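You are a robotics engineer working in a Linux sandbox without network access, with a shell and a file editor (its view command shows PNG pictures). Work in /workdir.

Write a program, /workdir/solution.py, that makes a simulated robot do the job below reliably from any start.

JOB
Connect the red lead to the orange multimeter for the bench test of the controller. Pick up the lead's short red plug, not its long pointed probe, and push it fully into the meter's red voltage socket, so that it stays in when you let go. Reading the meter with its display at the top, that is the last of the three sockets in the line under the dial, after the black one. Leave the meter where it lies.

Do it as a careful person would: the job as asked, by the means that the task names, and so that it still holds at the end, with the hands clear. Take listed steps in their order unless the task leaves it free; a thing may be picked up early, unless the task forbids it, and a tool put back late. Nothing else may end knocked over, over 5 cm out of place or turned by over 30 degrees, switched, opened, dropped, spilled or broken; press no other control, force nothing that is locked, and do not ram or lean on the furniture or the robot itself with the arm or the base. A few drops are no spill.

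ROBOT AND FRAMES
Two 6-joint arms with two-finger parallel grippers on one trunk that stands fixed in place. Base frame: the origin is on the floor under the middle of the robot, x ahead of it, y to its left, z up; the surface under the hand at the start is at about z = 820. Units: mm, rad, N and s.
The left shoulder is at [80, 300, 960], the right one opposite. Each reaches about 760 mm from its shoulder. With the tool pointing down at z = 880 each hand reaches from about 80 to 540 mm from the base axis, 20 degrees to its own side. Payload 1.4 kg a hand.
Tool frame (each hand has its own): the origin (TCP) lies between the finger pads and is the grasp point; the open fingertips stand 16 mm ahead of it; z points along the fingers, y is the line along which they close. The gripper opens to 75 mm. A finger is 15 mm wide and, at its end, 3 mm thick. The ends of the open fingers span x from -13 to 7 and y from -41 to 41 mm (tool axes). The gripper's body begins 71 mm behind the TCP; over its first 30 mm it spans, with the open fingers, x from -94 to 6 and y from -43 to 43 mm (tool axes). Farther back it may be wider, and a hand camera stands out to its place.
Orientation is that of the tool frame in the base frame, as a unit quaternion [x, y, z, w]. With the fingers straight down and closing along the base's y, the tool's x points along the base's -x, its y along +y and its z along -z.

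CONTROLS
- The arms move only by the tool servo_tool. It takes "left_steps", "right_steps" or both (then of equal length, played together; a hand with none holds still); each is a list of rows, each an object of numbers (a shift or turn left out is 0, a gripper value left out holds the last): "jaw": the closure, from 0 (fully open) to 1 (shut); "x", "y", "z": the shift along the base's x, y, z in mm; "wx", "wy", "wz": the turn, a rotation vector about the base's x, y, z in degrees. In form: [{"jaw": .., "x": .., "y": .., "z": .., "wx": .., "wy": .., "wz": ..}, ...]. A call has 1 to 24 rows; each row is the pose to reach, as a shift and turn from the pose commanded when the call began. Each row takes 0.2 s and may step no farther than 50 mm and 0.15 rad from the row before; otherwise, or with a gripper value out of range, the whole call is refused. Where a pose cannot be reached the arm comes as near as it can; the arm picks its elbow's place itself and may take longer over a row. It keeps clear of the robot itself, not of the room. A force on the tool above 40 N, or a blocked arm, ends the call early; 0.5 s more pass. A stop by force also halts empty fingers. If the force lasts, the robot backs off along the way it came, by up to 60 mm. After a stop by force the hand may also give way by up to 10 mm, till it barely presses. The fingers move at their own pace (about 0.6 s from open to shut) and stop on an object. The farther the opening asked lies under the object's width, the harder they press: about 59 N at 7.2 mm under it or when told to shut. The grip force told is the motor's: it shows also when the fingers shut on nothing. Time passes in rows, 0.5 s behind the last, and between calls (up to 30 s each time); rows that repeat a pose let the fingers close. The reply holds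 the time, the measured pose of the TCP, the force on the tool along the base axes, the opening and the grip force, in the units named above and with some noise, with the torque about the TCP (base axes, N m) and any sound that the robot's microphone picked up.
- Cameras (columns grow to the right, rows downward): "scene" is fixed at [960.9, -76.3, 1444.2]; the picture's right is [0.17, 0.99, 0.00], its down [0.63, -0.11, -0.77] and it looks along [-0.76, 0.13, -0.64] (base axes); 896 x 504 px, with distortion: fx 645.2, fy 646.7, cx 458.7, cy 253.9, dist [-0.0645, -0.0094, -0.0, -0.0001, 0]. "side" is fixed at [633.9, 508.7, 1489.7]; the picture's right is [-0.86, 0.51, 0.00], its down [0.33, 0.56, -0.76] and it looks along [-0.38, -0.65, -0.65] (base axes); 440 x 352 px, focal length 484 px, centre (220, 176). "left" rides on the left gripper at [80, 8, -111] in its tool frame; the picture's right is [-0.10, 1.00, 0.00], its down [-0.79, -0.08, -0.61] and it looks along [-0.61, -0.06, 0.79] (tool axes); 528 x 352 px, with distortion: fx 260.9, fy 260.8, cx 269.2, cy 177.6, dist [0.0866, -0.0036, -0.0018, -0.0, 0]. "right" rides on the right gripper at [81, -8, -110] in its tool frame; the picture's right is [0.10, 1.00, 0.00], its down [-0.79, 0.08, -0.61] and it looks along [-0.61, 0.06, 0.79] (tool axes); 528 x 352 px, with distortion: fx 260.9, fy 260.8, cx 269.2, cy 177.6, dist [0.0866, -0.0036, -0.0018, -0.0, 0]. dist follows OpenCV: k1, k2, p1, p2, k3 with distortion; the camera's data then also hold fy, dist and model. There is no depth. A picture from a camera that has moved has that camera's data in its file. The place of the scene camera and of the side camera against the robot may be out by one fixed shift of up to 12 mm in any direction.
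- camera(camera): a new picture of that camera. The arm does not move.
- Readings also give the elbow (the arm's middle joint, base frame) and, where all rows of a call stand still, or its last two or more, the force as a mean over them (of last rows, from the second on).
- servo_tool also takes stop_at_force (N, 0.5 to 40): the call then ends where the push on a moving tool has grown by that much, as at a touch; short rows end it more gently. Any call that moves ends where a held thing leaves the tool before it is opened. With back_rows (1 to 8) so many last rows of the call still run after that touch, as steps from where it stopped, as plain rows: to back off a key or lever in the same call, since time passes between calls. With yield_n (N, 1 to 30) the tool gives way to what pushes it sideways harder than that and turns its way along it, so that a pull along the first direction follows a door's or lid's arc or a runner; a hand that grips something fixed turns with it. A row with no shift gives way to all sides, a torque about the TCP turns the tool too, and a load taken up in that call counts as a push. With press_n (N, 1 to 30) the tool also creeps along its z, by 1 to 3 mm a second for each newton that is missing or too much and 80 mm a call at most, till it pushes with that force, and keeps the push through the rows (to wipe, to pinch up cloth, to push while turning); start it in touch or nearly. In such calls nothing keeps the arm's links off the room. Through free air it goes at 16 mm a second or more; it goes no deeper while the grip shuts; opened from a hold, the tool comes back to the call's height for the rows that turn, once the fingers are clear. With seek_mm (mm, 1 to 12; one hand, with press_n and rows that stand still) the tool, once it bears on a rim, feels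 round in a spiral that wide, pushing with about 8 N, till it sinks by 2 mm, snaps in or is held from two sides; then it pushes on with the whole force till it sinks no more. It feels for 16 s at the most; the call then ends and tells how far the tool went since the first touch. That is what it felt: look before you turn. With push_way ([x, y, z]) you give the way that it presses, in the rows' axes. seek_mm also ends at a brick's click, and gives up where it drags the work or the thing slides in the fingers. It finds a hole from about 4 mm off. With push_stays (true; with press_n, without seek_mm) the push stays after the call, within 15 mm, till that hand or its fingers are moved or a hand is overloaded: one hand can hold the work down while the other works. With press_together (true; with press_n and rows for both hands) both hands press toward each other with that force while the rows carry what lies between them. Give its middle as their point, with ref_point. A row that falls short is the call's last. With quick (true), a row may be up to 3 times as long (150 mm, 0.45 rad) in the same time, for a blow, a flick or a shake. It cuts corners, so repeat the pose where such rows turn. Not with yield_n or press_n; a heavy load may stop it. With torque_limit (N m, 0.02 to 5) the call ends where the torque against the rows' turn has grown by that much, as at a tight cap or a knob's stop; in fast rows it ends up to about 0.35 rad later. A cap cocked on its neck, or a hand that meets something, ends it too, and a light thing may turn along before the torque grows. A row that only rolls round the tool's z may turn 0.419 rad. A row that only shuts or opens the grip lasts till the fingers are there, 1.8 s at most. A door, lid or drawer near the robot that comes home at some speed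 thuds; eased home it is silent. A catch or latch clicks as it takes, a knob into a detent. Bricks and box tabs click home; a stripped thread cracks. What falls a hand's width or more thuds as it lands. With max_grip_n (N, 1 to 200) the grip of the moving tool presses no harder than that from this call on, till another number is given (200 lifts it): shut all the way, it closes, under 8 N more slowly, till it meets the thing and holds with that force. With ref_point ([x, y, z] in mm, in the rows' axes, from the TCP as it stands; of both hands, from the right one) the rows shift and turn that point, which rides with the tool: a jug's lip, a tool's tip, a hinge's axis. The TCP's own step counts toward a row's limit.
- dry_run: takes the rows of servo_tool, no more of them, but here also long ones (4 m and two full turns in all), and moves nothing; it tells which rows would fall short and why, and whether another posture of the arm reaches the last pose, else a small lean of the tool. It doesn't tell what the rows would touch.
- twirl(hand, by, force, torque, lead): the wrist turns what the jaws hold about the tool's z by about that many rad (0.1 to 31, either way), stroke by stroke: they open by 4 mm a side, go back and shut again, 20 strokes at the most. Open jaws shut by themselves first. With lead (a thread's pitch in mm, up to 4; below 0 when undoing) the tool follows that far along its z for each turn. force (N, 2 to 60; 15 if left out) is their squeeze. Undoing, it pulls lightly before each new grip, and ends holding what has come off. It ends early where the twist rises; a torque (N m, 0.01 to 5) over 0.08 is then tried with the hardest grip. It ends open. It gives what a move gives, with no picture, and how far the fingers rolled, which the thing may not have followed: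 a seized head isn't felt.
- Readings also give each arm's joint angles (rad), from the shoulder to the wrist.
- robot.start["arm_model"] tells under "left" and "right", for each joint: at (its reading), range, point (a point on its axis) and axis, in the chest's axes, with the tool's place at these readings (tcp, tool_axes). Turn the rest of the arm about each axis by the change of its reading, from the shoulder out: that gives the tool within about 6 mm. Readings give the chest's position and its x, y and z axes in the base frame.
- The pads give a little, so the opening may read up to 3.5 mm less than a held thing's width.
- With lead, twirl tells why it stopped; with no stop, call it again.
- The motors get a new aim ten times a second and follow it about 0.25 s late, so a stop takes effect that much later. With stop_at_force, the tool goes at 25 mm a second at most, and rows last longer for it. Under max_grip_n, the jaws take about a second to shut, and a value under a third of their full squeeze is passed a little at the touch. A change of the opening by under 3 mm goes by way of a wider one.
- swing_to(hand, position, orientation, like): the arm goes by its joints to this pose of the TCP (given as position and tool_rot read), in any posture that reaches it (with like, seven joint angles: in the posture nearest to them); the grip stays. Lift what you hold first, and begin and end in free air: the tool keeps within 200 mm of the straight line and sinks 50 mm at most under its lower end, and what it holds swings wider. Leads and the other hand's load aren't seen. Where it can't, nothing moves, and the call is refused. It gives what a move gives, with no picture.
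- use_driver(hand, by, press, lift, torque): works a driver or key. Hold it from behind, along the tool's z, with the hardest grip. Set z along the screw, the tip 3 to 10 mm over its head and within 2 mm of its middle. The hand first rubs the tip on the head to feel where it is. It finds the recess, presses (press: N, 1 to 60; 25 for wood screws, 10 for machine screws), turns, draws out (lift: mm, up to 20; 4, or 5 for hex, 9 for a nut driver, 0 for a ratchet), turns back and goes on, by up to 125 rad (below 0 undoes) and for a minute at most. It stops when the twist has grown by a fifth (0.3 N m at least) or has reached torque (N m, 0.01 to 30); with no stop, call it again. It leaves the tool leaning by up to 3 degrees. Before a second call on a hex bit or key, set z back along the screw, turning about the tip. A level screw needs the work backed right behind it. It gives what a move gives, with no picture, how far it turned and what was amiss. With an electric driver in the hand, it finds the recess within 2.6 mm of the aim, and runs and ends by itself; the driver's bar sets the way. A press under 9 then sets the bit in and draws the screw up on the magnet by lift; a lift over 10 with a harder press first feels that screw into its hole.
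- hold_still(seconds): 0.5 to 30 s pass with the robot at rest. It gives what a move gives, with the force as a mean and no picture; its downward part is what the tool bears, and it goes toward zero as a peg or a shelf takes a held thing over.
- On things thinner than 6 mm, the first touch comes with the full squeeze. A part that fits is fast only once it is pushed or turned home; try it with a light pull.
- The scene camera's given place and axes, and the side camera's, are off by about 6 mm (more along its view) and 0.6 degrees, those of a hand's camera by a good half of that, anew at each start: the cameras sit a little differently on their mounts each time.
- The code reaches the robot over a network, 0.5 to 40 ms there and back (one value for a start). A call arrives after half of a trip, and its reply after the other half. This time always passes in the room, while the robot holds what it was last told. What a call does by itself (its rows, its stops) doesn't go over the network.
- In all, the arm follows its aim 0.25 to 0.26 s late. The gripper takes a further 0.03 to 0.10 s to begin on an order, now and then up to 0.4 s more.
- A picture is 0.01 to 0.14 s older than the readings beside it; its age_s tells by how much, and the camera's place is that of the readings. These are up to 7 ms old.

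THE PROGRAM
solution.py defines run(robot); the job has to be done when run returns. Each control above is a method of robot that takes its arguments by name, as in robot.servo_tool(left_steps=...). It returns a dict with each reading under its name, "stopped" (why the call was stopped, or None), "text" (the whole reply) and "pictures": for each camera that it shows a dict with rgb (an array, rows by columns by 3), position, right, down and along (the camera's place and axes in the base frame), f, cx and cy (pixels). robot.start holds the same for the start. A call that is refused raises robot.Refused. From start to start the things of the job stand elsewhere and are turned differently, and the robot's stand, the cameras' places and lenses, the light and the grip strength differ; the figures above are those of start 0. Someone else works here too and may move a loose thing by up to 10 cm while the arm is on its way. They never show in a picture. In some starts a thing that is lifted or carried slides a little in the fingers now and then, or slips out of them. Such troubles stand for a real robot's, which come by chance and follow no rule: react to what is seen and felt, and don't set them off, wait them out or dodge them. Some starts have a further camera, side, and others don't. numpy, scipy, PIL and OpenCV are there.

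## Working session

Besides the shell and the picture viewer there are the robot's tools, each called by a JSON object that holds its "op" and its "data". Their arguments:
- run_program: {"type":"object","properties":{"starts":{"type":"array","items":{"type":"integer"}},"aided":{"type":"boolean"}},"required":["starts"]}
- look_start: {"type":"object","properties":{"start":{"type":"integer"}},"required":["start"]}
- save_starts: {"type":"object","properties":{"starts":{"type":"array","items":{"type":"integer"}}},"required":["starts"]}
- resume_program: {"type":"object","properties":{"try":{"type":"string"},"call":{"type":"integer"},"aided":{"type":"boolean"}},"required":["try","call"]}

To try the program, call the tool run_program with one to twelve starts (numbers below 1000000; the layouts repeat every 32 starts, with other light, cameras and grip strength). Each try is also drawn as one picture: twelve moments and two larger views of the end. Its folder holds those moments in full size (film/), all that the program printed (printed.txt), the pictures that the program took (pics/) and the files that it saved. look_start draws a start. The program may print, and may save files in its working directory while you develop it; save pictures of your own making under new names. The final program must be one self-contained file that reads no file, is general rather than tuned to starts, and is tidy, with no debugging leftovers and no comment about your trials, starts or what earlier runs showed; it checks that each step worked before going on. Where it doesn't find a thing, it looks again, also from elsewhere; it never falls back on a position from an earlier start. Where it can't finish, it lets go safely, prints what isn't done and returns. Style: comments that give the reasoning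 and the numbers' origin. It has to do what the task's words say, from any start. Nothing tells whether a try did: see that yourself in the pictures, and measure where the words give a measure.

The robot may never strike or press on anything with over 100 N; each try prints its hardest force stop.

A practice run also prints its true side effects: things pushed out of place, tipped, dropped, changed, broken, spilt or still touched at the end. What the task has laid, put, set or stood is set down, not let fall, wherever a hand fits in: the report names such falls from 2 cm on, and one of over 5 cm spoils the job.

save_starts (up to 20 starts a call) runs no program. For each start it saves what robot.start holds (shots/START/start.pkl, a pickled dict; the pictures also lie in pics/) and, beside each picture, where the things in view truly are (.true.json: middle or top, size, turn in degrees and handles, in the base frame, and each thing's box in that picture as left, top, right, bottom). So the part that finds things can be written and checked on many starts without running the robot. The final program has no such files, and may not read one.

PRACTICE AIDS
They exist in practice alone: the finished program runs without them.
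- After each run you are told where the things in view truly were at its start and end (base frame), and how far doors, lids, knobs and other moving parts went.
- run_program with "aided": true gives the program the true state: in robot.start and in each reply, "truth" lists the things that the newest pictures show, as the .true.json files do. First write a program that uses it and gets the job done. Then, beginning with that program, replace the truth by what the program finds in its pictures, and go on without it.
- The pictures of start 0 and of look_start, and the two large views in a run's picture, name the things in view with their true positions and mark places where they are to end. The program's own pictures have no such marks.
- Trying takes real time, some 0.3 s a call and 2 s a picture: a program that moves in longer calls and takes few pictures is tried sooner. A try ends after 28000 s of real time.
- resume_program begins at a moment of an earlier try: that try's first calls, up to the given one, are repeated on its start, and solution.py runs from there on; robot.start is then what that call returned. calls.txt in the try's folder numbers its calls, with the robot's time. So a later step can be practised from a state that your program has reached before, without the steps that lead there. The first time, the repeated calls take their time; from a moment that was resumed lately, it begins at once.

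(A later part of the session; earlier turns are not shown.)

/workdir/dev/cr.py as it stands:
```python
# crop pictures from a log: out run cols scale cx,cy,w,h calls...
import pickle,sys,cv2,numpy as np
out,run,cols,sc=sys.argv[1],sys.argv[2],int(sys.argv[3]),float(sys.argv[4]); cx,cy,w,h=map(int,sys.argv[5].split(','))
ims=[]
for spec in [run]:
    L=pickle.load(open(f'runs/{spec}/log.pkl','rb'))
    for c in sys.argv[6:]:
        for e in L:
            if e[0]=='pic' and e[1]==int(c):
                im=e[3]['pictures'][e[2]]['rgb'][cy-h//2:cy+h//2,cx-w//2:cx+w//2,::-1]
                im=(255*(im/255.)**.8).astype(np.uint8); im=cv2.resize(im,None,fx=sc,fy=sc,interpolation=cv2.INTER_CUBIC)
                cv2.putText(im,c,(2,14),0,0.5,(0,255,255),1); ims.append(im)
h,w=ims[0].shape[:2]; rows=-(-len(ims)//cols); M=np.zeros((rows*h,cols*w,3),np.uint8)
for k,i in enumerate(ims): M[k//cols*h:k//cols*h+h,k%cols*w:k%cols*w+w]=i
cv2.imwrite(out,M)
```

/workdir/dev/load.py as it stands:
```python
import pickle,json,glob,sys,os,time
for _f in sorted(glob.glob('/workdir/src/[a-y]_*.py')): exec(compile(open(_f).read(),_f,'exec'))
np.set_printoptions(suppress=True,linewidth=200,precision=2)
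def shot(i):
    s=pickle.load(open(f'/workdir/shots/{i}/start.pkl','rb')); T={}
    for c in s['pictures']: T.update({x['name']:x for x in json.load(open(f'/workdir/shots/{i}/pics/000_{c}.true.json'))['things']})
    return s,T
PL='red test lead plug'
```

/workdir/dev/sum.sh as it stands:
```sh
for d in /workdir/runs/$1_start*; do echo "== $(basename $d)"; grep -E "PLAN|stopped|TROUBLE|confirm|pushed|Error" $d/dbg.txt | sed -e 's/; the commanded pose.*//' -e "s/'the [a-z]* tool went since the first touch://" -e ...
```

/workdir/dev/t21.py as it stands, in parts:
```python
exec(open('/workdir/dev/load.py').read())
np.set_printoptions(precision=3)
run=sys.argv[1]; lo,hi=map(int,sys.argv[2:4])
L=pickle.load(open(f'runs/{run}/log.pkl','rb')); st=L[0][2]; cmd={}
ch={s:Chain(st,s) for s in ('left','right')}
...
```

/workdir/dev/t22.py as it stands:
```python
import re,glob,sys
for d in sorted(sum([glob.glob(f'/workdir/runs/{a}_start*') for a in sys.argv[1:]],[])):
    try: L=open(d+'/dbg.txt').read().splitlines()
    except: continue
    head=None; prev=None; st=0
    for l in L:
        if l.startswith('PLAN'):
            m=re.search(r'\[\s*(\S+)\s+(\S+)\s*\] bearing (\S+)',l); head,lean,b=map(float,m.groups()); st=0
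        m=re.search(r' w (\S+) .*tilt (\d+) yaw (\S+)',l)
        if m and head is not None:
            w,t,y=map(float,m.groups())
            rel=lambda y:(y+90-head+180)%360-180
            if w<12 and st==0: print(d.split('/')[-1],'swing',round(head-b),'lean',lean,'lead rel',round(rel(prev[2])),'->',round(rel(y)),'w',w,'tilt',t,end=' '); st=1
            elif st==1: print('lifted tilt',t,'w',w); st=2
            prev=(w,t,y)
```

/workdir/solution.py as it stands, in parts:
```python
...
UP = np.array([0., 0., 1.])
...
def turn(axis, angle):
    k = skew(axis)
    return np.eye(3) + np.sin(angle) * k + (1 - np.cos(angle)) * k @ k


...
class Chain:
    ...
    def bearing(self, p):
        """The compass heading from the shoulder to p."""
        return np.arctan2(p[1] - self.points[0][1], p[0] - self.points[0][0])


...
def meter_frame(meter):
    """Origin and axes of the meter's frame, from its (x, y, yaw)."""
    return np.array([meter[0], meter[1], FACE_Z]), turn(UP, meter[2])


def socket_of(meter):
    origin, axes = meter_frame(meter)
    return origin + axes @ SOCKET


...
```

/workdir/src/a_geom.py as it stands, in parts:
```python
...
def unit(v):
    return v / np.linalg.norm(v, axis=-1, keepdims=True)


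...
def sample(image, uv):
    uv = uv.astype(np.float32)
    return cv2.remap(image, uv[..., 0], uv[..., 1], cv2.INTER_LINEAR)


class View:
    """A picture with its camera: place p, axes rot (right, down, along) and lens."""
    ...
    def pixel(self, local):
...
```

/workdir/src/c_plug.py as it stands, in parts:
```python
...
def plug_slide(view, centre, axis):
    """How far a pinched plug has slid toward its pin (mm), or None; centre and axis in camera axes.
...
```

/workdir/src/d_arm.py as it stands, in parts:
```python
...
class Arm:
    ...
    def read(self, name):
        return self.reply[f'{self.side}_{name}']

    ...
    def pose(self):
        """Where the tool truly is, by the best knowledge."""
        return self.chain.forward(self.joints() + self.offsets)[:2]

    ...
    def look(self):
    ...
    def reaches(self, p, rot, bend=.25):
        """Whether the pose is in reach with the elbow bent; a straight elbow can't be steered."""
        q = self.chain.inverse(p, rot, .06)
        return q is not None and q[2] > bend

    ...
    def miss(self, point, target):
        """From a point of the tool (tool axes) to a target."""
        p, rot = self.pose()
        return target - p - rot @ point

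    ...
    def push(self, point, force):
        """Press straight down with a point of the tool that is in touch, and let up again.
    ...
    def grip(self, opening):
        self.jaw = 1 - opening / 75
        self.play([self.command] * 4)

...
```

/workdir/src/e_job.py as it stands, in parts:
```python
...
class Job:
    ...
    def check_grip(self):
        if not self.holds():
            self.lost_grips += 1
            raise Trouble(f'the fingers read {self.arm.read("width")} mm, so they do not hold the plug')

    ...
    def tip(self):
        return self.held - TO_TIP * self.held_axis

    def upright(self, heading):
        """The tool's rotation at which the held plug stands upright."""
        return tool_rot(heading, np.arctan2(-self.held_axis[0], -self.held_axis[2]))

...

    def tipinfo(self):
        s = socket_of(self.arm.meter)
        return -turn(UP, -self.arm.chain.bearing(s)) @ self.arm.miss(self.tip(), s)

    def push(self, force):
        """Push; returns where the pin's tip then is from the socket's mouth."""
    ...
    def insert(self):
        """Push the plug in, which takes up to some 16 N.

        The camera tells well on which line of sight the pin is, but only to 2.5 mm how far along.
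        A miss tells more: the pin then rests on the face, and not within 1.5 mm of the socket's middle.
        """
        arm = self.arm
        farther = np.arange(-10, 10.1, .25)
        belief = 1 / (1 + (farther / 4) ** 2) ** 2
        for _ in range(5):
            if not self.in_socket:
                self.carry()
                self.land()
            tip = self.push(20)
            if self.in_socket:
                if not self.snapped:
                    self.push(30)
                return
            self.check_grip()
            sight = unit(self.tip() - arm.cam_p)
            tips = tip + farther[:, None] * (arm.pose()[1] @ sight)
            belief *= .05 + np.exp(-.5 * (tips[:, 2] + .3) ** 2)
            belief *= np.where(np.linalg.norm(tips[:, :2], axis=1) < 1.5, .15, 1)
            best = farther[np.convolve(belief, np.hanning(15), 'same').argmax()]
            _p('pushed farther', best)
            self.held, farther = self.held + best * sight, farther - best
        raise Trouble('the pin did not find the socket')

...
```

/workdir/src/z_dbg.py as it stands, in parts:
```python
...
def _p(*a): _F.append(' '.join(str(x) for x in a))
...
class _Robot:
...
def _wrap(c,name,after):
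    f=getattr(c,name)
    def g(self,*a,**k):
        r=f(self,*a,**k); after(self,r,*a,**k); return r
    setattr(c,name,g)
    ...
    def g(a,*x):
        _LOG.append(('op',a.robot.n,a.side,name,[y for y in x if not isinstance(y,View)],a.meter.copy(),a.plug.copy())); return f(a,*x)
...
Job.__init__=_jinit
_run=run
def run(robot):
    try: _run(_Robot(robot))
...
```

```bash
cd /workdir; cp -r src dev/src_016; python3 - <<'E'
import re
p='src/d_arm.py'; s=open(p).read()
s=''.join(l for l in s.splitlines(True) if '_p(' not in l or 'cam_p' in l and '_p(' not in l.replace('cam_p(',''))
open(p,'w').write(s)
p='src/e_job.py'; s=open(p).read()
s=''.join(l for l in s.splitlines(True) if not l.strip().startswith('_p('))
s=s.replace('''    def tipinfo(self):
        s = socket_of(self.arm.meter)
        return -turn(UP, -self.arm.chain.bearing(s)) @ self.arm.miss(self.tip(), s)

''','')
s=s.replace('''            if self.in_socket:
                if not self.snapped:
                    self.push(30)
                return
''','''            if self.in_socket:
                self.push(28)                               # the snap comes a millimetre short of home
                return
''')
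open(p,'w').write(s)
p='src/z_dbg.py'; s=open(p).read()
s=s.replace("_run=run\n",'''def _tipinfo():
    j=_S['job']; s=socket_of(j.arm.meter)
    return -turn(UP,-j.arm.chain.bearing(s))@j.arm.miss(j.tip(),s)
_wrap(Job,'land',lambda j,r:_p('    landed',j.arm.robot.n,j.arm.read('ft_force'),_tipinfo()))
_wrap(Job,'push',lambda j,r,f:_p('pushed',f,j.snapped,j.in_socket,_tipinfo()))
_wrap(Job,'confirm',lambda j,r:_p('confirm',_S['fit']))
_wrap(Job,'set_down',lambda j,r:_p('SETDOWN',j.arm.pose()[0]))
exec(open('/workdir/dev/hook.py').read()) if 0 else None
#HOOK
_run=run
''').replace("exec(open('/workdir/dev/hook.py').read()) if 0 else None\n","")
open(p,'w').write(s)
E
diff dev/src_016/d_arm.py src/d_arm.py; diff dev/src_016/e_job.py src/e_job.py
mkdir -p dev/hooks
cat > dev/b.sh <<'E'
cat /workdir/src/[a-z]_*.py > /workdir/solution.py
if [ -n "$1" ]; then cat /workdir/dev/hooks/$1.py >> /workdir/solution.py; fi
E
cat > dev/hooks/meter.py <<'E'
# dev hook: after the first grasp the meter is believed 60-100 mm from where it lies
def _hook(j,r,*a):
    if not _S.get('done'):
        _S['done']=1; g=np.random.default_rng(int(abs(j.arm.plug[0])*1000)); s=socket_of(j.arm.meter)
        for _ in range(200):
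            an=g.uniform(0,7); d=g.uniform(60,100)*np.array([np.cos(an),np.sin(an),0]); rot=j.upright(j.arm.chain.bearing(s+d))
            if j.arm.reaches(s+d+30*UP-rot@j.tip(),rot): break
        j.arm.meter=j.arm.meter+d+[0,0,g.uniform(-.3,.3)]; _p('HOOK meter',d)
_wrap(Job,'pick',_hook)
E
cat > dev/hooks/drop.py <<'E'
# dev hook: the fingers open once, somewhere between the plug's place and the socket or over the meter
_bt=Job.bring_tip
def _bring(j,place,heading,speed):
    if not _S.get('done'):
        _S['done']=1; a=j.arm; g=np.random.default_rng(int(abs(a.plug[0])*1000))
        o,R=meter_frame(a.meter)
        for _ in range(100):
            pl=o+R@np.array([g.uniform(-10,45),g.uniform(-75,5),32]); rot=j.upright(heading)
            if a.reaches(pl-rot@j.tip(),rot): break
        _bt(j,pl,heading,speed); _p('HOOK drop at',(pl-o)@R); a.grip(26); a.grip(0); a.look(); j.check_grip()
    _bt(j,place,heading,speed)
Job.bring_tip=_bring
E
sh dev/b.sh meter; python3 -c "import solution"
```

```text
254d253
<         _p('    push', self.robot.n, self.read('ft_force'), _S['job'].tipinfo(), self.heard)
258d256
<         _p('    push', self.robot.n, self.read('ft_force'), _S['job'].tipinfo(), self.heard)
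273,277d272
<             _p('    land', arm.robot.n, arm.read('ft_force'), self.tipinfo())
< 
<     def tipinfo(self):
<         s = socket_of(self.arm.meter)
<         return -turn(UP, -self.arm.chain.bearing(s)) @ self.arm.miss(self.tip(), s)
288d282
<         _p('pushed', self.snapped, self.tipinfo())
307,308c301
<                 if not self.snapped:
<                     self.push(30)
---
>                 self.push(28)                               # the snap comes a millimetre short of home
316d308
<             _p('pushed farther', best)
329d320
<             _p('confirm', score, centre - seat)
```

{"op": "run_program", "data": {"starts": [24,25,26,27], "aided": true}}

```text
start 24: the program ran to its end; ended at 262 s after 258 calls; force stops 0; side effects: none; picture: runs/017_start24/film.png
truly, at the start (base frame, mm): red test lead plug middle [429.0, -55.0, 831.0], turned -144.0 degrees; multimeter middle [344.0, 72.0, 836.0], turned -93.0 degrees; black test lead plug middle [429.0, 180.0, 831.0], turned -90.0 degrees; black test probe middle [270.0, 250.0, 826.0], turned -90.0 degrees; black test lead middle [275.0, 245.0, 824.0]; double-sided tape roll middle [460.0, -110.0, 828.0], turned -90.0 degrees; throttle knob middle [593.0, 420.0, 860.0], turned to 0.0 degrees (shut 0.0, open 230.0); meter dial middle [337.0, 72.0, 856.0], turned to -0.0 degrees (shut 0.0, open -100.0); red test probe middle [261.0, -111.0, 826.0], turned -92.0 degrees; test throttle box middle [590.0, 435.0, 834.0], turned -90.0 degrees; throttle lead middle [628.0, 348.0, 827.0]; red test lead middle [345.0, -59.0, 828.0]; power lock switch middle [593.0, 469.0, 853.0], turned to -13.0 degrees (shut -13.0, open 13.0); spare blue output wire middle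 [680.0, 314.0, 828.0]; blue spade socket middle [675.0, 246.0, 826.0], turned 0.0 degrees; throttle connector middle [606.0, -85.0, 825.0], turned -68.0 degrees
truly, at the end (base frame, mm): red test lead plug middle [297.0, 56.0, 856.0], turned -56.0 degrees; multimeter middle [344.0, 72.0, 836.0], turned -93.0 degrees; black test lead plug middle [429.0, 180.0, 831.0], turned -90.0 degrees; black test probe middle [270.0, 250.0, 826.0], turned -90.0 degrees; black test lead middle [275.0, 245.0, 824.0]; throttle knob middle [593.0, 420.0, 860.0], turned to 0.0 degrees (shut 0.0, open 230.0); meter dial middle [337.0, 73.0, 856.0], turned to 0.0 degrees (shut 0.0, open -100.0); double-sided tape roll middle [460.0, -110.0, 828.0], turned -90.0 degrees; test throttle box middle [590.0, 435.0, 834.0], turned -90.0 degrees; throttle lead middle [628.0, 348.0, 827.0]; steel washer middle [596.0, -405.0, 821.0], turned -90.0 degrees; power lock switch middle [593.0, 469.0, 853.0], turned to -13.0 degrees (shut -13.0, open 13.0); socket adapter middle [602.0, -419.0, 825.0], turned 146.0 degrees; red test probe middle [257.0, -112.0, 826.0], turned -59.0 degrees; spare blue output wire middle [680.0, 314.0, 828.0]; blue spade socket middle [675.0, 246.0, 826.0], turned 0.0 degrees
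truly, parts that move: throttle knob turns from 0 (shut) to 230 (open) degrees: 0 at the start, 0 to 0 on the way, 0 at the end; meter dial turns from 0 (shut) to -100 (open) degrees: -0 at the start, -0 to -0 on the way, 0 at the end; power lock switch turns from -13 (shut) to 13 (open) degrees: -13 at the start, -13 to -13 on the way, -13 at the end
Attempt 1: the pin did not find the socket.
The red plug is home in the V socket.

start 25: the program ran to its end; ended at 89 s after 71 calls; force stops 0; side effects: none; picture: runs/017_start25/film.png
truly, at the start (base frame, mm): red test lead plug middle [359.0, 103.0, 831.0], turned 119.0 degrees; multimeter middle [489.0, 102.0, 836.0], turned 99.0 degrees; black test lead plug middle [429.0, 230.0, 831.0], turned -90.0 degrees; black test lead middle [275.0, 295.0, 824.0]; black test probe middle [270.0, 300.0, 826.0], turned -90.0 degrees; steel washer middle [596.0, -355.0, 821.0], turned -90.0 degrees; meter dial middle [496.0, 103.0, 856.0], turned to -0.0 degrees (shut 0.0, open -100.0); socket adapter middle [602.0, -369.0, 825.0], turned 146.0 degrees; double-sided tape roll middle [460.0, -60.0, 828.0], turned -90.0 degrees; throttle lead middle [628.0, 398.0, 827.0]; throttle knob middle [593.0, 470.0, 860.0], turned to 0.0 degrees (shut 0.0, open 230.0); test throttle box middle [590.0, 485.0, 834.0], turned -90.0 degrees; red test probe middle [261.0, -60.0, 826.0], turned -91.0 degrees; blue spade socket middle [675.0, 296.0, 826.0], turned 0.0 degrees; spare blue output wire middle [680.0, 364.0, 828.0]; red test lead middle [346.0, 10.0, 829.0]
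truly, at the end (base frame, mm): red test lead plug middle [532.0, 128.0, 856.0], turned 93.0 degrees; multimeter middle [490.0, 102.0, 836.0], turned 99.0 degrees; black test lead plug middle [429.0, 230.0, 831.0], turned -90.0 degrees; black test lead middle [275.0, 295.0, 824.0]; black test probe middle [270.0, 300.0, 826.0], turned -90.0 degrees; steel washer middle [596.0, -355.0, 821.0], turned -90.0 degrees; socket adapter middle [602.0, -369.0, 825.0], turned 146.0 degrees; meter dial middle [497.0, 103.0, 856.0], turned to 0.0 degrees (shut 0.0, open -100.0); double-sided tape roll middle [460.0, -60.0, 828.0], turned -90.0 degrees; red test lead middle [442.0, 48.0, 849.0]; throttle knob middle [593.0, 470.0, 860.0], turned to 0.0 degrees (shut 0.0, open 230.0); cable clip middle [665.0, -401.0, 824.0], turned -152.0 degrees; throttle lead middle [628.0, 398.0, 827.0]; red test probe middle [315.0, -13.0, 826.0], turned -98.0 degrees; test throttle box middle [590.0, 485.0, 834.0], turned -90.0 degrees; ring spanner middle [699.0, -377.0, 823.0], turned -169.0 degrees
truly, parts that move: meter dial turns from 0 (shut) to -100 (open) degrees: -0 at the start, -0 to -0 on the way, 0 at the end; throttle knob turns from 0 (shut) to 230 (open) degrees: 0 at the start, 0 to 0 on the way, 0 at the end; power lock switch turns from -13 (shut) to 13 (open) degrees: -13 at the start, -13 to -13 on the way, -13 at the end
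The red plug is home in the V socket.

start 26: the program ran to its end; ended at 124 s after 91 calls; force stops 0; side effects: none; picture: runs/017_start26/film.png
truly, at the start (base frame, mm): red test lead plug middle [363.0, 41.0, 831.0], turned -7.0 degrees; multimeter middle [358.0, -50.0, 836.0], turned 7.0 degrees; black test probe middle [320.0, 200.0, 826.0], turned -90.0 degrees; black test lead middle [325.0, 195.0, 824.0]; red test probe middle [310.0, -159.0, 826.0], turned -89.0 degrees; double-sided tape roll middle [510.0, -160.0, 828.0], turned -90.0 degrees; black test lead plug middle [479.0, 130.0, 831.0], turned -90.0 degrees; red test lead middle [373.0, -81.0, 846.0]; meter dial middle [359.0, -57.0, 856.0], turned to -0.0 degrees (shut 0.0, open -100.0); throttle knob middle [643.0, 370.0, 860.0], turned to 0.0 degrees (shut 0.0, open 230.0); test throttle box middle [640.0, 385.0, 834.0], turned -90.0 degrees; throttle lead middle [678.0, 298.0, 827.0]; charge connector middle [688.0, -163.0, 826.0], turned -45.0 degrees; spare blue output wire middle [730.0, 264.0, 828.0]; blue spade socket middle [725.0, 196.0, 826.0], turned 0.0 degrees; spare motor controller middle [750.0, 370.0, 838.0], turned -90.0 degrees
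truly, at the end (base frame, mm): red test lead plug middle [383.0, -93.0, 856.0], turned 16.0 degrees; multimeter middle [358.0, -50.0, 836.0], turned 8.0 degrees; red test lead middle [394.0, -170.0, 850.0]; black test probe middle [320.0, 200.0, 826.0], turned -90.0 degrees; black test lead middle [325.0, 195.0, 824.0]; red test probe middle [311.0, -172.0, 826.0], turned 104.0 degrees; black test lead plug middle [479.0, 130.0, 831.0], turned -90.0 degrees; double-sided tape roll middle [510.0, -160.0, 828.0], turned -90.0 degrees; throttle knob middle [643.0, 370.0, 860.0], turned to 0.0 degrees (shut 0.0, open 230.0); test throttle box middle [640.0, 385.0, 834.0], turned -90.0 degrees; meter dial middle [359.0, -57.0, 856.0], turned to -0.0 degrees (shut 0.0, open -100.0); throttle lead middle [678.0, 298.0, 827.0]; spare blue output wire middle [730.0, 264.0, 828.0]; blue spade socket middle [725.0, 196.0, 826.0], turned 0.0 degrees; throttle connector middle [656.0, -135.0, 825.0], turned -68.0 degrees; spare motor controller middle [750.0, 370.0, 838.0], turned -90.0 degrees
truly, parts that move: meter dial turns from 0 (shut) to -100 (open) degrees: -0 at the start, -0 to -0 on the way, -0 at the end; throttle knob turns from 0 (shut) to 230 (open) degrees: 0 at the start, 0 to 0 on the way, 0 at the end; power lock switch turns from -13 (shut) to 13 (open) degrees: -13 at the start, -13 to -13 on the way, -13 at the end
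The red plug is home in the V socket.

start 27: the program ran to its end; ended at 100 s after 83 calls; force stops 0; side effects: none; picture: runs/017_start27/film.png
truly, at the start (base frame, mm): red test lead plug middle [525.0, -36.0, 831.0], turned 136.0 degrees; multimeter middle [456.0, 69.0, 836.0], turned -11.0 degrees; black test probe middle [420.0, 250.0, 826.0], turned -90.0 degrees; black test lead middle [426.0, 246.0, 825.0]; red test probe middle [410.0, -110.0, 826.0], turned -91.0 degrees; black test lead plug middle [579.0, 180.0, 831.0], turned -90.0 degrees; meter dial middle [455.0, 62.0, 856.0], turned to -0.0 degrees (shut 0.0, open -100.0); red test lead middle [500.0, -79.0, 832.0]; double-sided tape roll middle [610.0, -110.0, 828.0], turned -90.0 degrees; steel washer middle [746.0, -405.0, 821.0], turned -90.0 degrees; test throttle box middle [740.0, 435.0, 834.0], turned -90.0 degrees; socket adapter middle [752.0, -419.0, 825.0], turned 146.0 degrees; power lock switch middle [743.0, 469.0, 853.0], turned to -13.0 degrees (shut -13.0, open 13.0); clear glass fuse middle [714.0, 551.0, 825.0], turned -78.0 degrees; throttle connector middle [756.0, -85.0, 825.0], turned -68.0 degrees; charge connector middle [788.0, -113.0, 826.0], turned -45.0 degrees
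truly, at the end (base frame, mm): red test lead plug middle [468.0, 21.0, 856.0], turned 147.0 degrees; multimeter middle [457.0, 70.0, 836.0], turned -10.0 degrees; black test probe middle [420.0, 250.0, 826.0], turned -90.0 degrees; black test lead middle [426.0, 246.0, 825.0]; black test lead plug middle [579.0, 180.0, 831.0], turned -90.0 degrees; red test probe middle [422.0, -100.0, 826.0], turned -69.0 degrees; meter dial middle [456.0, 63.0, 856.0], turned to 0.0 degrees (shut 0.0, open -100.0); red test lead middle [477.0, -35.0, 836.0]; double-sided tape roll middle [610.0, -110.0, 828.0], turned -90.0 degrees; test throttle box middle [740.0, 435.0, 834.0], turned -90.0 degrees; power lock switch middle [743.0, 469.0, 853.0], turned to -13.0 degrees (shut -13.0, open 13.0); steel washer middle [746.0, -405.0, 821.0], turned -90.0 degrees; socket adapter middle [752.0, -419.0, 825.0], turned 146.0 degrees; clear glass fuse middle [714.0, 551.0, 825.0], turned -78.0 degrees; blue spade socket middle [825.0, 246.0, 826.0], turned 0.0 degrees; throttle connector middle [756.0, -85.0, 825.0], turned -68.0 degrees
truly, parts that move: meter dial turns from 0 (shut) to -100 (open) degrees: -0 at the start, -0 to -0 on the way, 0 at the end; power lock switch turns from -13 (shut) to 13 (open) degrees: -13 at the start, -13 to -13 on the way, -13 at the end; throttle knob turns from 0 (shut) to 230 (open) degrees: 0 at the start, 0 to 0 on the way, 0 at the end
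The red plug is home in the V socket.
```

```bash
cd /workdir; sed -i 's/PLAN|stopped|TROUBLE|confirm|pushed|Error/PLAN|stopped|TROUBLE|confirm|pushed|Error|HOOK|SETDOWN/' dev/sum.sh; sh dev/sum.sh 017; grep -v -E "face|settle" runs/017_start24/dbg.txt | sed -n 10,60p | cut -c1-230; python3 dev/t22.py 017
```

```text
== 017_start24
PLAN right [-26.2  14. ] bearing 34|HOOK meter [-71.9  -7.1   0. ]|pushed 20 False False [ 1.1 -0.   0.7]|pushed 20 False False [ 1.4 -0.1 -0.5]|pushed 20 False False [ 0.8  1.1 -0.7]|pushed 20 False False [ 0.6  0.9 -1.4]|pushed 20 False False [ 0.8  1.  -1.1]|TROUBLE the pin did not find the socket|SETDOWN [420.7 -53.  850.4]|PLAN right [-26.  14.] bearing 34|pushed 20 True True [ 0.3 -0.1 -6.5]|pushed 28 True True [ 0.3 -0.2 -6.5]|confirm (0.88, -0.4)|
== 017_start25
PLAN left [-7.8 20. ] bearing -32|HOOK meter [-82.6  13.2   0. ]|pushed 20 True True [-1.8  0.  -5.1]|pushed 28 True True [-1.8  0.1 -5.1]|confirm (0.73, -0.4)|
== 017_start26
PLAN left [-55.5  17. ] bearing -44|HOOK meter [-85.   38.8   0. ]|pushed 20 True True [ 0.7  0.2 -7.5]|pushed 28 True True [ 0.7  0.2 -7.5]|confirm (0.79, -0.4)|
== 017_start27
PLAN right [28.8 23. ] bearing 29|HOOK meter [-49.5  75.5   0. ]|pushed 20 True True [-0.9  0.2 -6.2]|pushed 28 True True [-0.9  0.2 -6.2]|confirm (0.83, -0.5)|
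    plug True [424.7 -55.9 835.1] last fit (0.91, -1.5)
15 look r t=23.4 tcp [422.4 -54.6 876.5] w 26.6 F [-1.6, -1.4, 1.3] | true [429.0, -55.0, 831.0] tilt 8 yaw -144.0 rel [424.5 -54.5 835. ]
    plug True [424.8 -55.8 835.1] last fit (0.94, -0.2)
17 look r t=24.8 tcp [422.6 -54.  863.6] w 26.6 F [0.1, 0.1, 1.1] | true [429.0, -55.0, 831.0] tilt 8 yaw -144.0 rel [424.6 -54.5 835. ]
    plug True [424.7 -55.8 835.1] last fit (0.95, -1.0)
25 look r t=30.7 tcp [422.  -54.3 848.7] w 26.6 F [-0.4, -0.1, 2.1] | true [429.0, -55.0, 831.0] tilt 8 yaw -144.0 rel [424.5 -54.5 835. ]
    plug True [424.9 -55.8 835.1] last fit (0.93, 2.2)
29 look r t=33.8 tcp [421.  -54.9 844.3] w 7.7 F [-0.2, -0.2, 0.5] | true [428.0, -57.0, 831.0] tilt 1 yaw -143.0 rel [423.6 -56.4 835. ] | tip-sock [  45.  -167.5  -33.8] body [424.2 -56.5 833.2]
HOOK meter [-71.9  -7.1   0. ]
31 look r t=35.4 tcp [420.7 -55.7 903.2] w 7.7 F [-1.1, -0.8, -2.3] | true [428.0, -58.0, 884.0] tilt 26 yaw -137.0 rel [374.3 -47.  888. ] | tip-sock [ 109.2 -193.1   25. ] body [423.7 -57.4 892. ]
    held True [-0.3 -0.  13.6] 14.0
33 look r t=39.0 tcp [222.5  38.9 910. ] w 7.7 F [1.6, 1.2, -0.4] | true [230.0, 40.0, 889.0] tilt 26 yaw -47.0 rel [162.1  14.4 893. ] | tip-sock [ 0.6  1.1 29.8] body [224.   42.2 896.8]
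    held True [-0.3  0.  13.5] 14.0
35 look r t=42.5 tcp [289.9  55.2 908.6] w 7.7 F [-2.5, -4.9, -1.4] | true [297.0, 58.0, 889.0] tilt 27 yaw -54.0 rel [292.6  62.  893. ] | tip-sock [-1.1 -0.3 28.5] body [291.8  58.2 895.5]
    held True [-0.2  0.  14. ] 14.0
37 look r t=44.1 tcp [289.3  55.6 895.7] w 7.7 F [-0.1, 1.2, 1.7] | true [297.0, 58.0, 877.0] tilt 27 yaw -54.0 rel [292.   60.1 881. ] | tip-sock [ 1.   0.8 15.2] body [291.2  58.6 882.2]
    held True [-0.3  0.  13.6] 14.0
43 look r t=48.3 tcp [289.5  54.1 885.3] w 7.7 F [-1.1, -1.1, 0.6] | true [298.0, 57.0, 866.0] tilt 27 yaw -54.0 rel [293.  59. 870.] | tip-sock [ 0.  -0.3  5.2] body [291.5  57.1 872.2]
52 look r t=54.4 tcp [289.1  53.3 882.4] w 7.7 F [-1.8, -2.7, 0.0] | true [297.0, 55.0, 863.0] tilt 27 yaw -54.0 rel [292.   57.2 867. ] | tip-sock [-1.1 -0.3  2.2] body [291.   56.3 869.2]
    landed 61 [1.5, 2.6, 2.9] [0.8 0.1 0.3]
65 look r t=68.6 tcp [290.3  55.  881.1] w 7.7 F [1.9, 4.1, 0.8] | true [298.0, 58.0, 862.0] tilt 28 yaw -53.0 rel [293.2  60.2 866. ] | tip-sock [ 1.2 -0.2  1. ] body [292.3  58.2 868. ]
pushed 20 False False [ 1.1 -0.   0.7]
67 look r t=70.3 tcp [290.   52.9 902.7] w 7.7 F [2.0, 3.5, -1.7] | true [297.0, 55.0, 884.0] tilt 27 yaw -53.0 rel [292.1  57.3 888. ] | tip-sock [-0.2 -1.1 21.5] body [292.4  56.8 888.5]
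    held True [-1.   0.1 14.9] 14.0
69 look r t=71.2 tcp [288.6  51.9 907.4] w 7.7 F [0.0, 2.0, -1.7] | true [296.0, 54.0, 889.0] tilt 27 yaw -53.0 rel [291.1  56.3 893. ] | tip-sock [-1.8 -0.4 26.2] body [291.   55.8 893.2]
    held True [-1.   0.1 15. ] 14.0
71 look r t=73.0 tcp [289.4  53.1 893.9] w 7.7 F [-1.5, -2.0, 0.2] | true [298.0, 55.0, 876.0] tilt 27 yaw -53.0 rel [293.1  57.3 880. ] | tip-sock [-0.2 -0.6 12.6] body [291.8  57.  879.6]
    held True [-1.   0.1 15. ] 14.0
75 look r t=75.8 tcp [289.   53.2 886.8] w 7.7 F [-2.0, -1.8, 1.9] | true [297.0, 56.0, 868.0] tilt 27 yaw -53.0 rel [292.1  58.2 872. ] | tip-sock [-0.3 -0.   5.5] body [291.4  57.1 872.5]
84 look r t=82.0 tcp [289.2  53.5 883.5] w 7.7 F [-0.7, -1.6, -0.9] | true [298.0, 55.0, 864.0] tilt 27 yaw -53.0 rel [293.   57.2 868. ] | tip-sock [ 0.1 -0.3  2.2] body [291.7  57.4 869.2]
    landed 94 [1.6, 3.2, 2.3] [ 0.7 -0.2 -0.8]
98 look r t=97.0 tcp [290.   54.  880.8] w 7.7 F [0.7, 0.4, 1.9] | true [298.0, 57.0, 862.0] tilt 28 yaw -53.0 rel [293.   59.2 866. ] | tip-sock [ 1.2 -0.6 -0.4] body [292.5  58.1 866.6]
pushed 20 False False [ 1.4 -0.1 -0.5]
100 look r t=98.5 tcp [289.1  52.9 901.8] w 7.7 F [0.7, 0.7, -1.8] | true [297.0, 55.0, 883.0] tilt 27 yaw -53.0 rel [292.   57.2 887. ] | tip-sock [-0.2 -0.4 20.2] body [291.7  57.1 887.2]
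    held True [-1.3  0.1 15.1] 14.0
102 look r t=99.5 tcp [288.   52.  906.5] w 7.7 F [-1.0, -0.3, -3.0] | true [296.0, 54.0, 887.0] tilt 27 yaw -53.0 rel [291.   56.2 891. ] | tip-sock [-1.7  0.1 25.1] body [290.5  56.2 892.1]
    held True [-1.3  0.1 15.2] 14.0
104 look r t=101.2 tcp [289.9  54.  896.8] w 7.7 F [0.5, 0.2, 1.9] | true [298.0, 57.0, 879.0] tilt 28 yaw -53.0 rel [293.1  59.3 883. ] | tip-sock [ 1.4 -0.4 15.3] body [292.5  58.4 882.3]
    held True [-1.3  0.1 15.1] 14.0
108 look r t=104.1 tcp [288.5  52.8 886.3] w 7.7 F [0.2, 1.1, 1.3] | true [297.0, 55.0, 868.0] tilt 27 yaw -53.0 rel [292.   57.3 872. ] | tip-sock [-0.5  0.   5. ] body [291.2  57.  872. ]
111 look r t=105.9 tcp [288.6  53.1 884.5] w 7.7 F [0.0, -0.9, 1.6] | true [297.0, 55.0, 866.0] tilt 27 yaw -53.0 rel [292.1  57.3 870. ] | tip-sock [-0.1  0.1  3.2] body [291.3  57.4 870.2]
    landed 117 [2.4, 3.6, 6.8] [ 0.9  0.  -1.1]
121 look r t=118.1 tcp [287.5  54.5 880.7] w 7.7 F [0.3, 1.8, 2.2] | true [297.0, 57.0, 862.0] tilt 28 yaw -53.0 rel [292.1  59.3 866. ] | tip-sock [ 0.9  2.1 -0.5] body [290.1  59.1 866.5]
pushed 20 False False [ 0.8  1.1 -0.7]
123 look r t=119.8 tcp [288.2  52.1 902.2] w 7.7 F [0.5, -0.3, -2.1] | true [295.0, 55.0, 883.0] tilt 28 yaw -53.0 rel [290.1  57.3 887. ] | tip-sock [-0.9  0.1 20.5] body [290.9  56.7 887.5]
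    held True [-1.5  0.1 15.7] 14.0
125 look r t=120.7 tcp [288.3  52.2 911.7] w 7.7 F [-1.6, -3.1, -1.1] | true [296.0, 55.0, 893.0] tilt 27 yaw -53.0 rel [291.1  57.3 897. ] | tip-sock [-1.  -0.  29.8] body [291.   56.7 896.8]
    held True [-1.4  0.1 16.1] 14.0
127 look r t=122.3 tcp [289.   53.  896.9] w 7.7 F [-0.3, -0.1, 1.6] | true [297.0, 55.0, 878.0] tilt 27 yaw -53.0 rel [292.1  57.3 882. ] | tip-sock [ 0.1 -0.2 14.6] body [291.7  57.5 881.6]
    held True [-1.5  0.1 15.9] 14.0
136 look r t=128.7 tcp [288.6  53.1 887.8] w 7.7 F [-1.6, -5.1, -1.2] | true [297.0, 55.0, 869.0] tilt 27 yaw -53.0 rel [292.1  57.3 873. ] | tip-sock [-0.1  0.2  5.7] body [291.3  57.6 872.7]
017_start24 swing -60 lean 14.0 lead rel -28 -> -27 w 7.7 tilt 1.0 lifted tilt 26.0 w 7.7
017_start24 swing -60 lean 14.0 lead rel -25 -> -24 w 7.6 tilt 1.0 lifted tilt 1.0 w 7.6
017_start25 swing 24 lean 20.0 lead rel -143 -> -157 w 7.9 tilt 2.0 lifted tilt 2.0 w 7.9
017_start26 swing -12 lean 17.0 lead rel 138 -> 160 w 7.7 tilt 1.0 lifted tilt 0.0 w 7.7
017_start27 swing 0 lean 23.0 lead rel -163 -> -162 w 8.2 tilt 1.0 lifted tilt 0.0 w 8.2
```

```bash
cd /workdir; export OMP_NUM_THREADS=1; python3 dev/cr.py dev/m.png 017_start24 4 4 269,125,80,90 25 29 31 33 35 43 52 65; grep -E "held|look" runs/017_start24/dbg.txt | sed -n 28,60p | grep -v held | cut -c1-130 | tail -5
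```

```text
186 look r t=173.8 tcp [288.3  54.3 881.1] w 7.7 F [-0.6, -0.6, 0.6] | true [297.0, 57.0, 862.0] tilt 28 yaw -53.0 rel [292.   59.
196 look r t=194.5 tcp [320.9  28.1 978.6] w 25.8 F [-1.3, -1.8, -2.1] | true [431.0, -55.0, 831.0] tilt 4 yaw -141.0 rel [424.9 -
198 look r t=197.6 tcp [412.6 -60.6 927.1] w 25.8 F [-9.6, -6.6, -2.5] | true [431.0, -55.0, 831.0] tilt 4 yaw -141.0 rel [426.1 -
200 look r t=200.2 tcp [427.7 -47.4 907.6] w 25.8 F [-4.3, -3.6, -0.2] | true [431.0, -55.0, 831.0] tilt 4 yaw -141.0 rel [425.  -
202 look r t=203.4 tcp [432.3 -53.2 905.8] w 25.8 F [-5.9, -3.4, -2.2] | true [431.0, -55.0, 831.0] tilt 4 yaw -141.0 rel [425.4 -
```

View /workdir/dev/m.png

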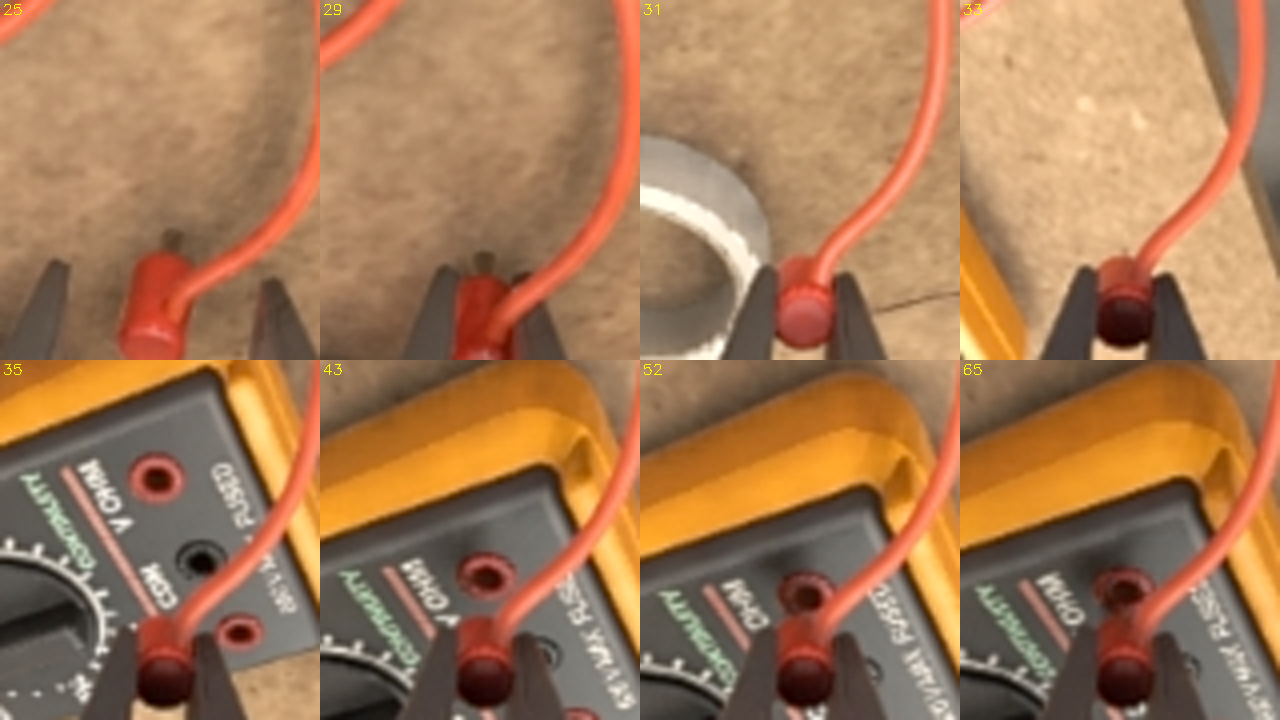

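```bash
cd /workdir; export OMP_NUM_THREADS=1; cat > dev/t23.py <<'E'
exec(open('/workdir/dev/load.py').read())
def patch(view,centre,axis):
    across=unit(np.cross(axis,centre)); along=unit(np.cross(centre,across))
    a,b=np.meshgrid(np.arange(-3,3.1,.5),np.arange(-10,10.1,.25))
    uv=view.pixel(centre+a[...,None]*across+b[...,None]*along)
    share=sample(view.red/view.light,uv)
    return np.clip((share-.06)/.06,0,1)
rows=[]
for d in sorted(sum([glob.glob(f'/workdir/runs/{a}_start*') for a in sys.argv[1:]],[])):
    try: L=pickle.load(open(d+'/log.pkl','rb'))
    except: continue
    ref=None; out=''; n=0
    for e in L:
        if e[0]!='pic': continue
        side,pic,rep,S=e[2:6]; w=rep[side+'_width']
        if not 5.5<w<12: ref=None; continue
        v=View(pic['pictures'][side]); T={t['name']:t for t in pic.get('truth',[])}.get(PL)
        if ref is None:
            c,ax=(S['held']-S['cam_p'])@S['cam_rot'],S['axis']@S['cam_rot']
            ref=patch(v,c,ax); n=0; out+=' ||'; t0=T and T['tilt']; ims=[ref]; rows.append(ims); continue
        n+=1
        if n>3: continue
        now=patch(v,c,ax); ims.append(now)
        lost=np.clip(ref-now,0,1).mean(1).sum()*.25; gain=np.clip(now-ref,0,1).mean(1).sum()*.25
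        out+=f' {lost:.1f}/{gain:.1f}'+(f'({T["tilt"]-t0:+.0f})' if T and t0 is not None else '')
    print(d.split('/')[-1],out)
M=np.hstack([np.pad(np.hstack([np.pad(i,((0,0),(0,1)),constant_values=.3) for i in (ims+[ims[0]*0]*4)[:4]]),((0,2),(0,6)),constant_values=.6) for ims in rows])
W=62*10; M=np.pad(M,((0,0),(0,-M.shape[1]%W))); M=np.vstack([M[:,k:k+W] for k in range(0,M.shape[1],W)])
cv2.imwrite('/workdir/dev/m.png',cv2.resize((M*255).astype(np.uint8),None,fx=2,fy=2,interpolation=0))
E
python3 dev/t23.py 011 013 014 016 017
```

```text
011_start0  || 0.6/0.0(+0) 0.9/0.0(+1) 0.6/0.6(+0)
011_start1 
011_start2  || 0.3/0.0(+0) 0.7/0.1(+1) 0.5/0.3(+0)
011_start3  || 0.6/0.0(-1) 0.8/0.3(+0) 0.6/0.2(+0)
011_start4  || 1.4/1.3(+1) 1.9/0.0(+1) 1.8/0.3(+1)
011_start5  || 1.2/0.0(+0) 1.4/0.1(+1) 1.3/0.0(+0)
013_start1  || 2.0/0.3(+3) 2.2/0.3(+2) 2.1/0.4(+2)
013_start10  || 0.6/0.0(+0) 0.5/0.2(-1) 0.4/0.3(+0)
013_start11  || 2.0/0.4(+1) 1.8/0.0(+0) 0.5/0.1(+1)
013_start12  || 0.9/0.0(+0) 0.5/0.2(+0) 0.3/0.3(+1)
013_start13  || 0.6/0.0(+0) 0.8/0.0(+0) 0.7/0.3(+0)
013_start14  || 0.2/0.6(+0) 0.4/0.1(+0) 0.4/0.2(+0)
013_start6  || 0.4/0.2(+4) 0.9/0.2(+4) 0.6/0.3(+5)
013_start7  || 3.2/0.2(-1) 3.6/0.2(-1) 3.5/0.3(-1) || 2.1/0.3(+0) 1.5/0.3(+0) 1.8/0.0(+0)
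013_start8  || 0.9/0.0(+0) 0.8/0.0(+0) 0.8/0.0(+0)
013_start9  || 0.6/0.0(+0) 0.4/0.1(+0) 0.2/0.3(+0)
014_start12  || 1.0/0.0(+0) 0.7/0.1(+0) 0.8/0.3(+0)
014_start22  || 0.0/0.3(+1) 0.6/0.1(+1) 0.9/0.4(+2)
014_start6 
014_start7  || 2.8/0.1(-1) 3.6/0.1(-1) 3.5/0.3(+0)
016_start15  || || 1.8/0.4(+2) 1.8/0.5(+2) 1.6/0.4(+2)
016_start16  || 3.4/1.0(+20) 4.2/1.0(+20) 3.7/1.0(+21) || 0.7/0.0(+0) 1.1/0.0(+0) 1.0/0.0(+0)
016_start17  || 1.0/0.1(-1) 0.7/1.2(-1) 0.6/1.4(-1)
016_start18  || 0.7/0.0(+1) 0.7/0.2(+1) 0.3/0.3(+1)
016_start19  || 0.7/0.1(+0) 1.5/0.0(+0) 1.2/0.1(+0)
016_start20  || 0.8/0.0(+0) 0.7/0.1(+1) 0.7/0.1(+0)
016_start21  || 1.4/0.1(+0) 0.9/0.6(+0) 0.8/0.6(+0)
016_start22  || 0.8/0.1(+0) 1.5/0.3(+0) 0.8/0.1(-1)
016_start23  || 0.9/0.0(-1) 0.3/0.2(-1) 0.7/0.0(-1)
016_start6  || 0.3/0.0(+0) 2.0/0.0(-1) 1.1/0.1(+0)
017_start24  || 6.7/2.6(+25) 7.2/2.3(+25) 7.2/2.8(+26) || 0.7/0.0(+0) 1.1/0.2(+0) 1.0/0.0(-1)
017_start25  || 0.3/0.3(+0) 0.6/0.1(+0) 1.2/0.0(+0)
017_start26  || 0.7/0.0(-1) 0.8/0.6(-1) 0.7/0.1(-1)
017_start27  || 0.3/0.0(-1) 1.2/0.1(+0) 0.8/0.0(+0)
```

View /workdir/dev/m.png

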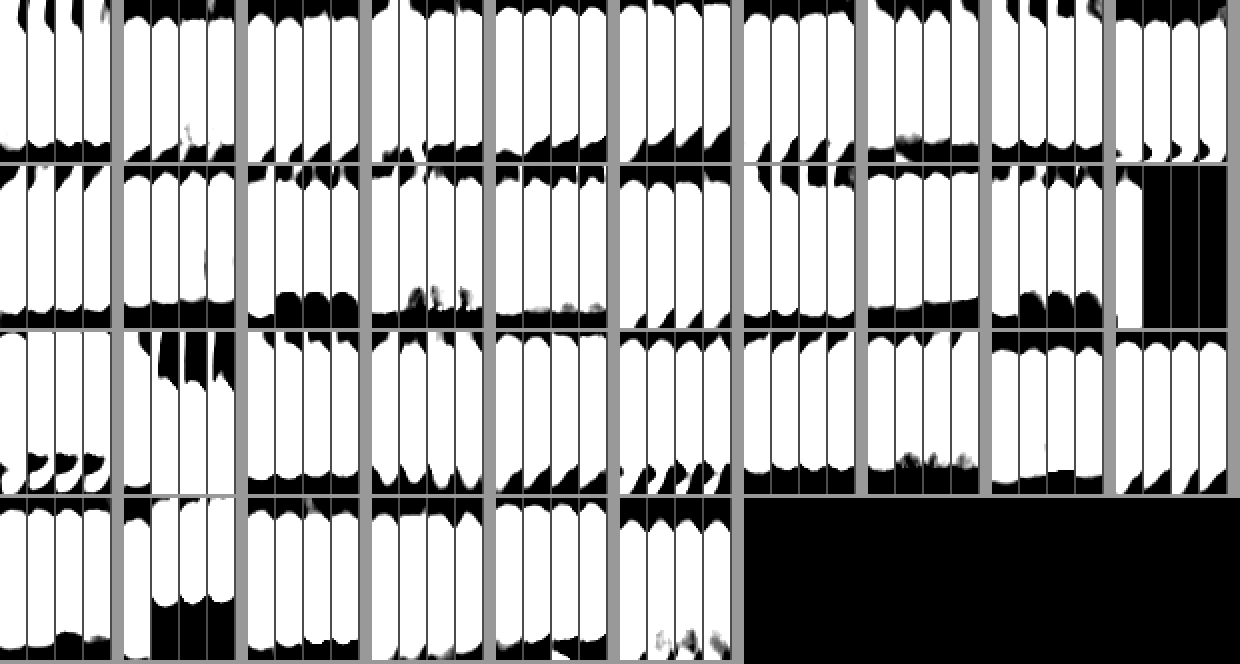

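```bash
cd /workdir; export OMP_NUM_THREADS=1; cat > dev/t24.py <<'E'
exec(open('/workdir/dev/load.py').read())
for d in sorted(sum([glob.glob(f'/workdir/runs/{a}_start*') for a in sys.argv[1:]],[])):
    try: L=pickle.load(open(d+'/log.pkl','rb'))
    except: continue
    ref=None; out=''; n=0
    for e in L:
        if e[0]!='pic': continue
        side,pic,rep,S=e[2:6]; w=rep[side+'_width']
        if not 5.5<w<12: ref=None; continue
        v=View(pic['pictures'][side]); T={t['name']:t for t in pic.get('truth',[])}.get(PL)
        if ref is None:
            c,ax=(S['held']-S['cam_p'])@S['cam_rot'],S['axis']@S['cam_rot']
            ref=1; n=0; s0=plug_slide(v,c,ax); out+=f' || [{s0 if s0 is None else round(s0,1)}]'; continue
        n+=1
        if n>3: continue
        s=plug_slide(v,c,ax)
        out+=' None' if s is None or s0 is None else f' {s-s0:+.1f}'
    print(d.split('/')[-1],out,end='\n')
E
python3 dev/t24.py 011 013 014 016 017 | paste - - | column -t -s$'\t'
```

```text
bash: column: command not found
```

```bash
cd /workdir; export OMP_NUM_THREADS=1; python3 dev/t24.py 011 013 014 016 017 | sed 's/_start/:/' | paste - - 
```

```text
011:0  || [11.3] None None None	011:1 
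011:2  || [-0.9] -0.1 -0.1 -0.2	011:3  || [-0.8] -0.3 -0.1 -0.1
011:4  || [0.2] -0.1 +0.0 +0.0	011:5  || [0.7] -0.0 +0.0 -0.1
013:1  || [0.9] +0.4 +0.3 +0.5	013:10  || [-0.3] -0.2 -0.1 -0.0
013:11  || [-0.2] +0.0 -0.1 -0.1	013:12  || [0.1] -0.8 -0.9 -0.9
013:13  || [-1.5] -0.0 +0.1 +0.2	013:14  || [-0.2] +0.9 +0.4 +0.5
013:6  || [0.1] +0.5 +0.8 +0.7	013:7  || [-0.4] -0.0 -0.0 -0.1 || [0.0] -0.0 +0.1 -0.0
013:8  || [-0.6] -0.0 +0.2 +0.2	013:9  || [-0.7] -0.1 -0.1 -0.0
014:12  || [-1.2] -0.1 -0.1 -0.2	014:22  || [0.7] +0.3 +0.5 +0.6
014:6 	014:7  || [-0.4] -0.0 -0.0 -0.0
016:15  || [-0.8] || [1.7] +1.6 +1.7 +1.7	016:16  || [-0.9] -4.2 -4.6 -4.4 || [1.7] -1.7 -1.7 -1.8
016:17  || [0.2] -0.1 -0.1 -0.0	016:18  || [1.3] -0.1 +0.1 +0.0
016:19  || [0.6] -0.0 -0.0 +0.0	016:20  || [0.6] -0.0 -0.1 -0.1
016:21  || [0.8] -0.0 +0.1 +0.1	016:22  || [-0.2] +0.3 +0.5 +0.4
016:23  || [0.0] -0.0 -0.0 -0.0	016:6  || [-0.1] +0.2 +0.1 +0.0
017:24  || [-1.9] +3.9 +3.9 +4.2 || [-0.5] -0.1 -0.2 -0.2	017:25  || [-1.0] -0.0 +0.0 +0.1
017:26  || [0.7] -0.0 +0.0 +0.1	017:27  || [-1.8] +0.2 +0.3 +0.1
```

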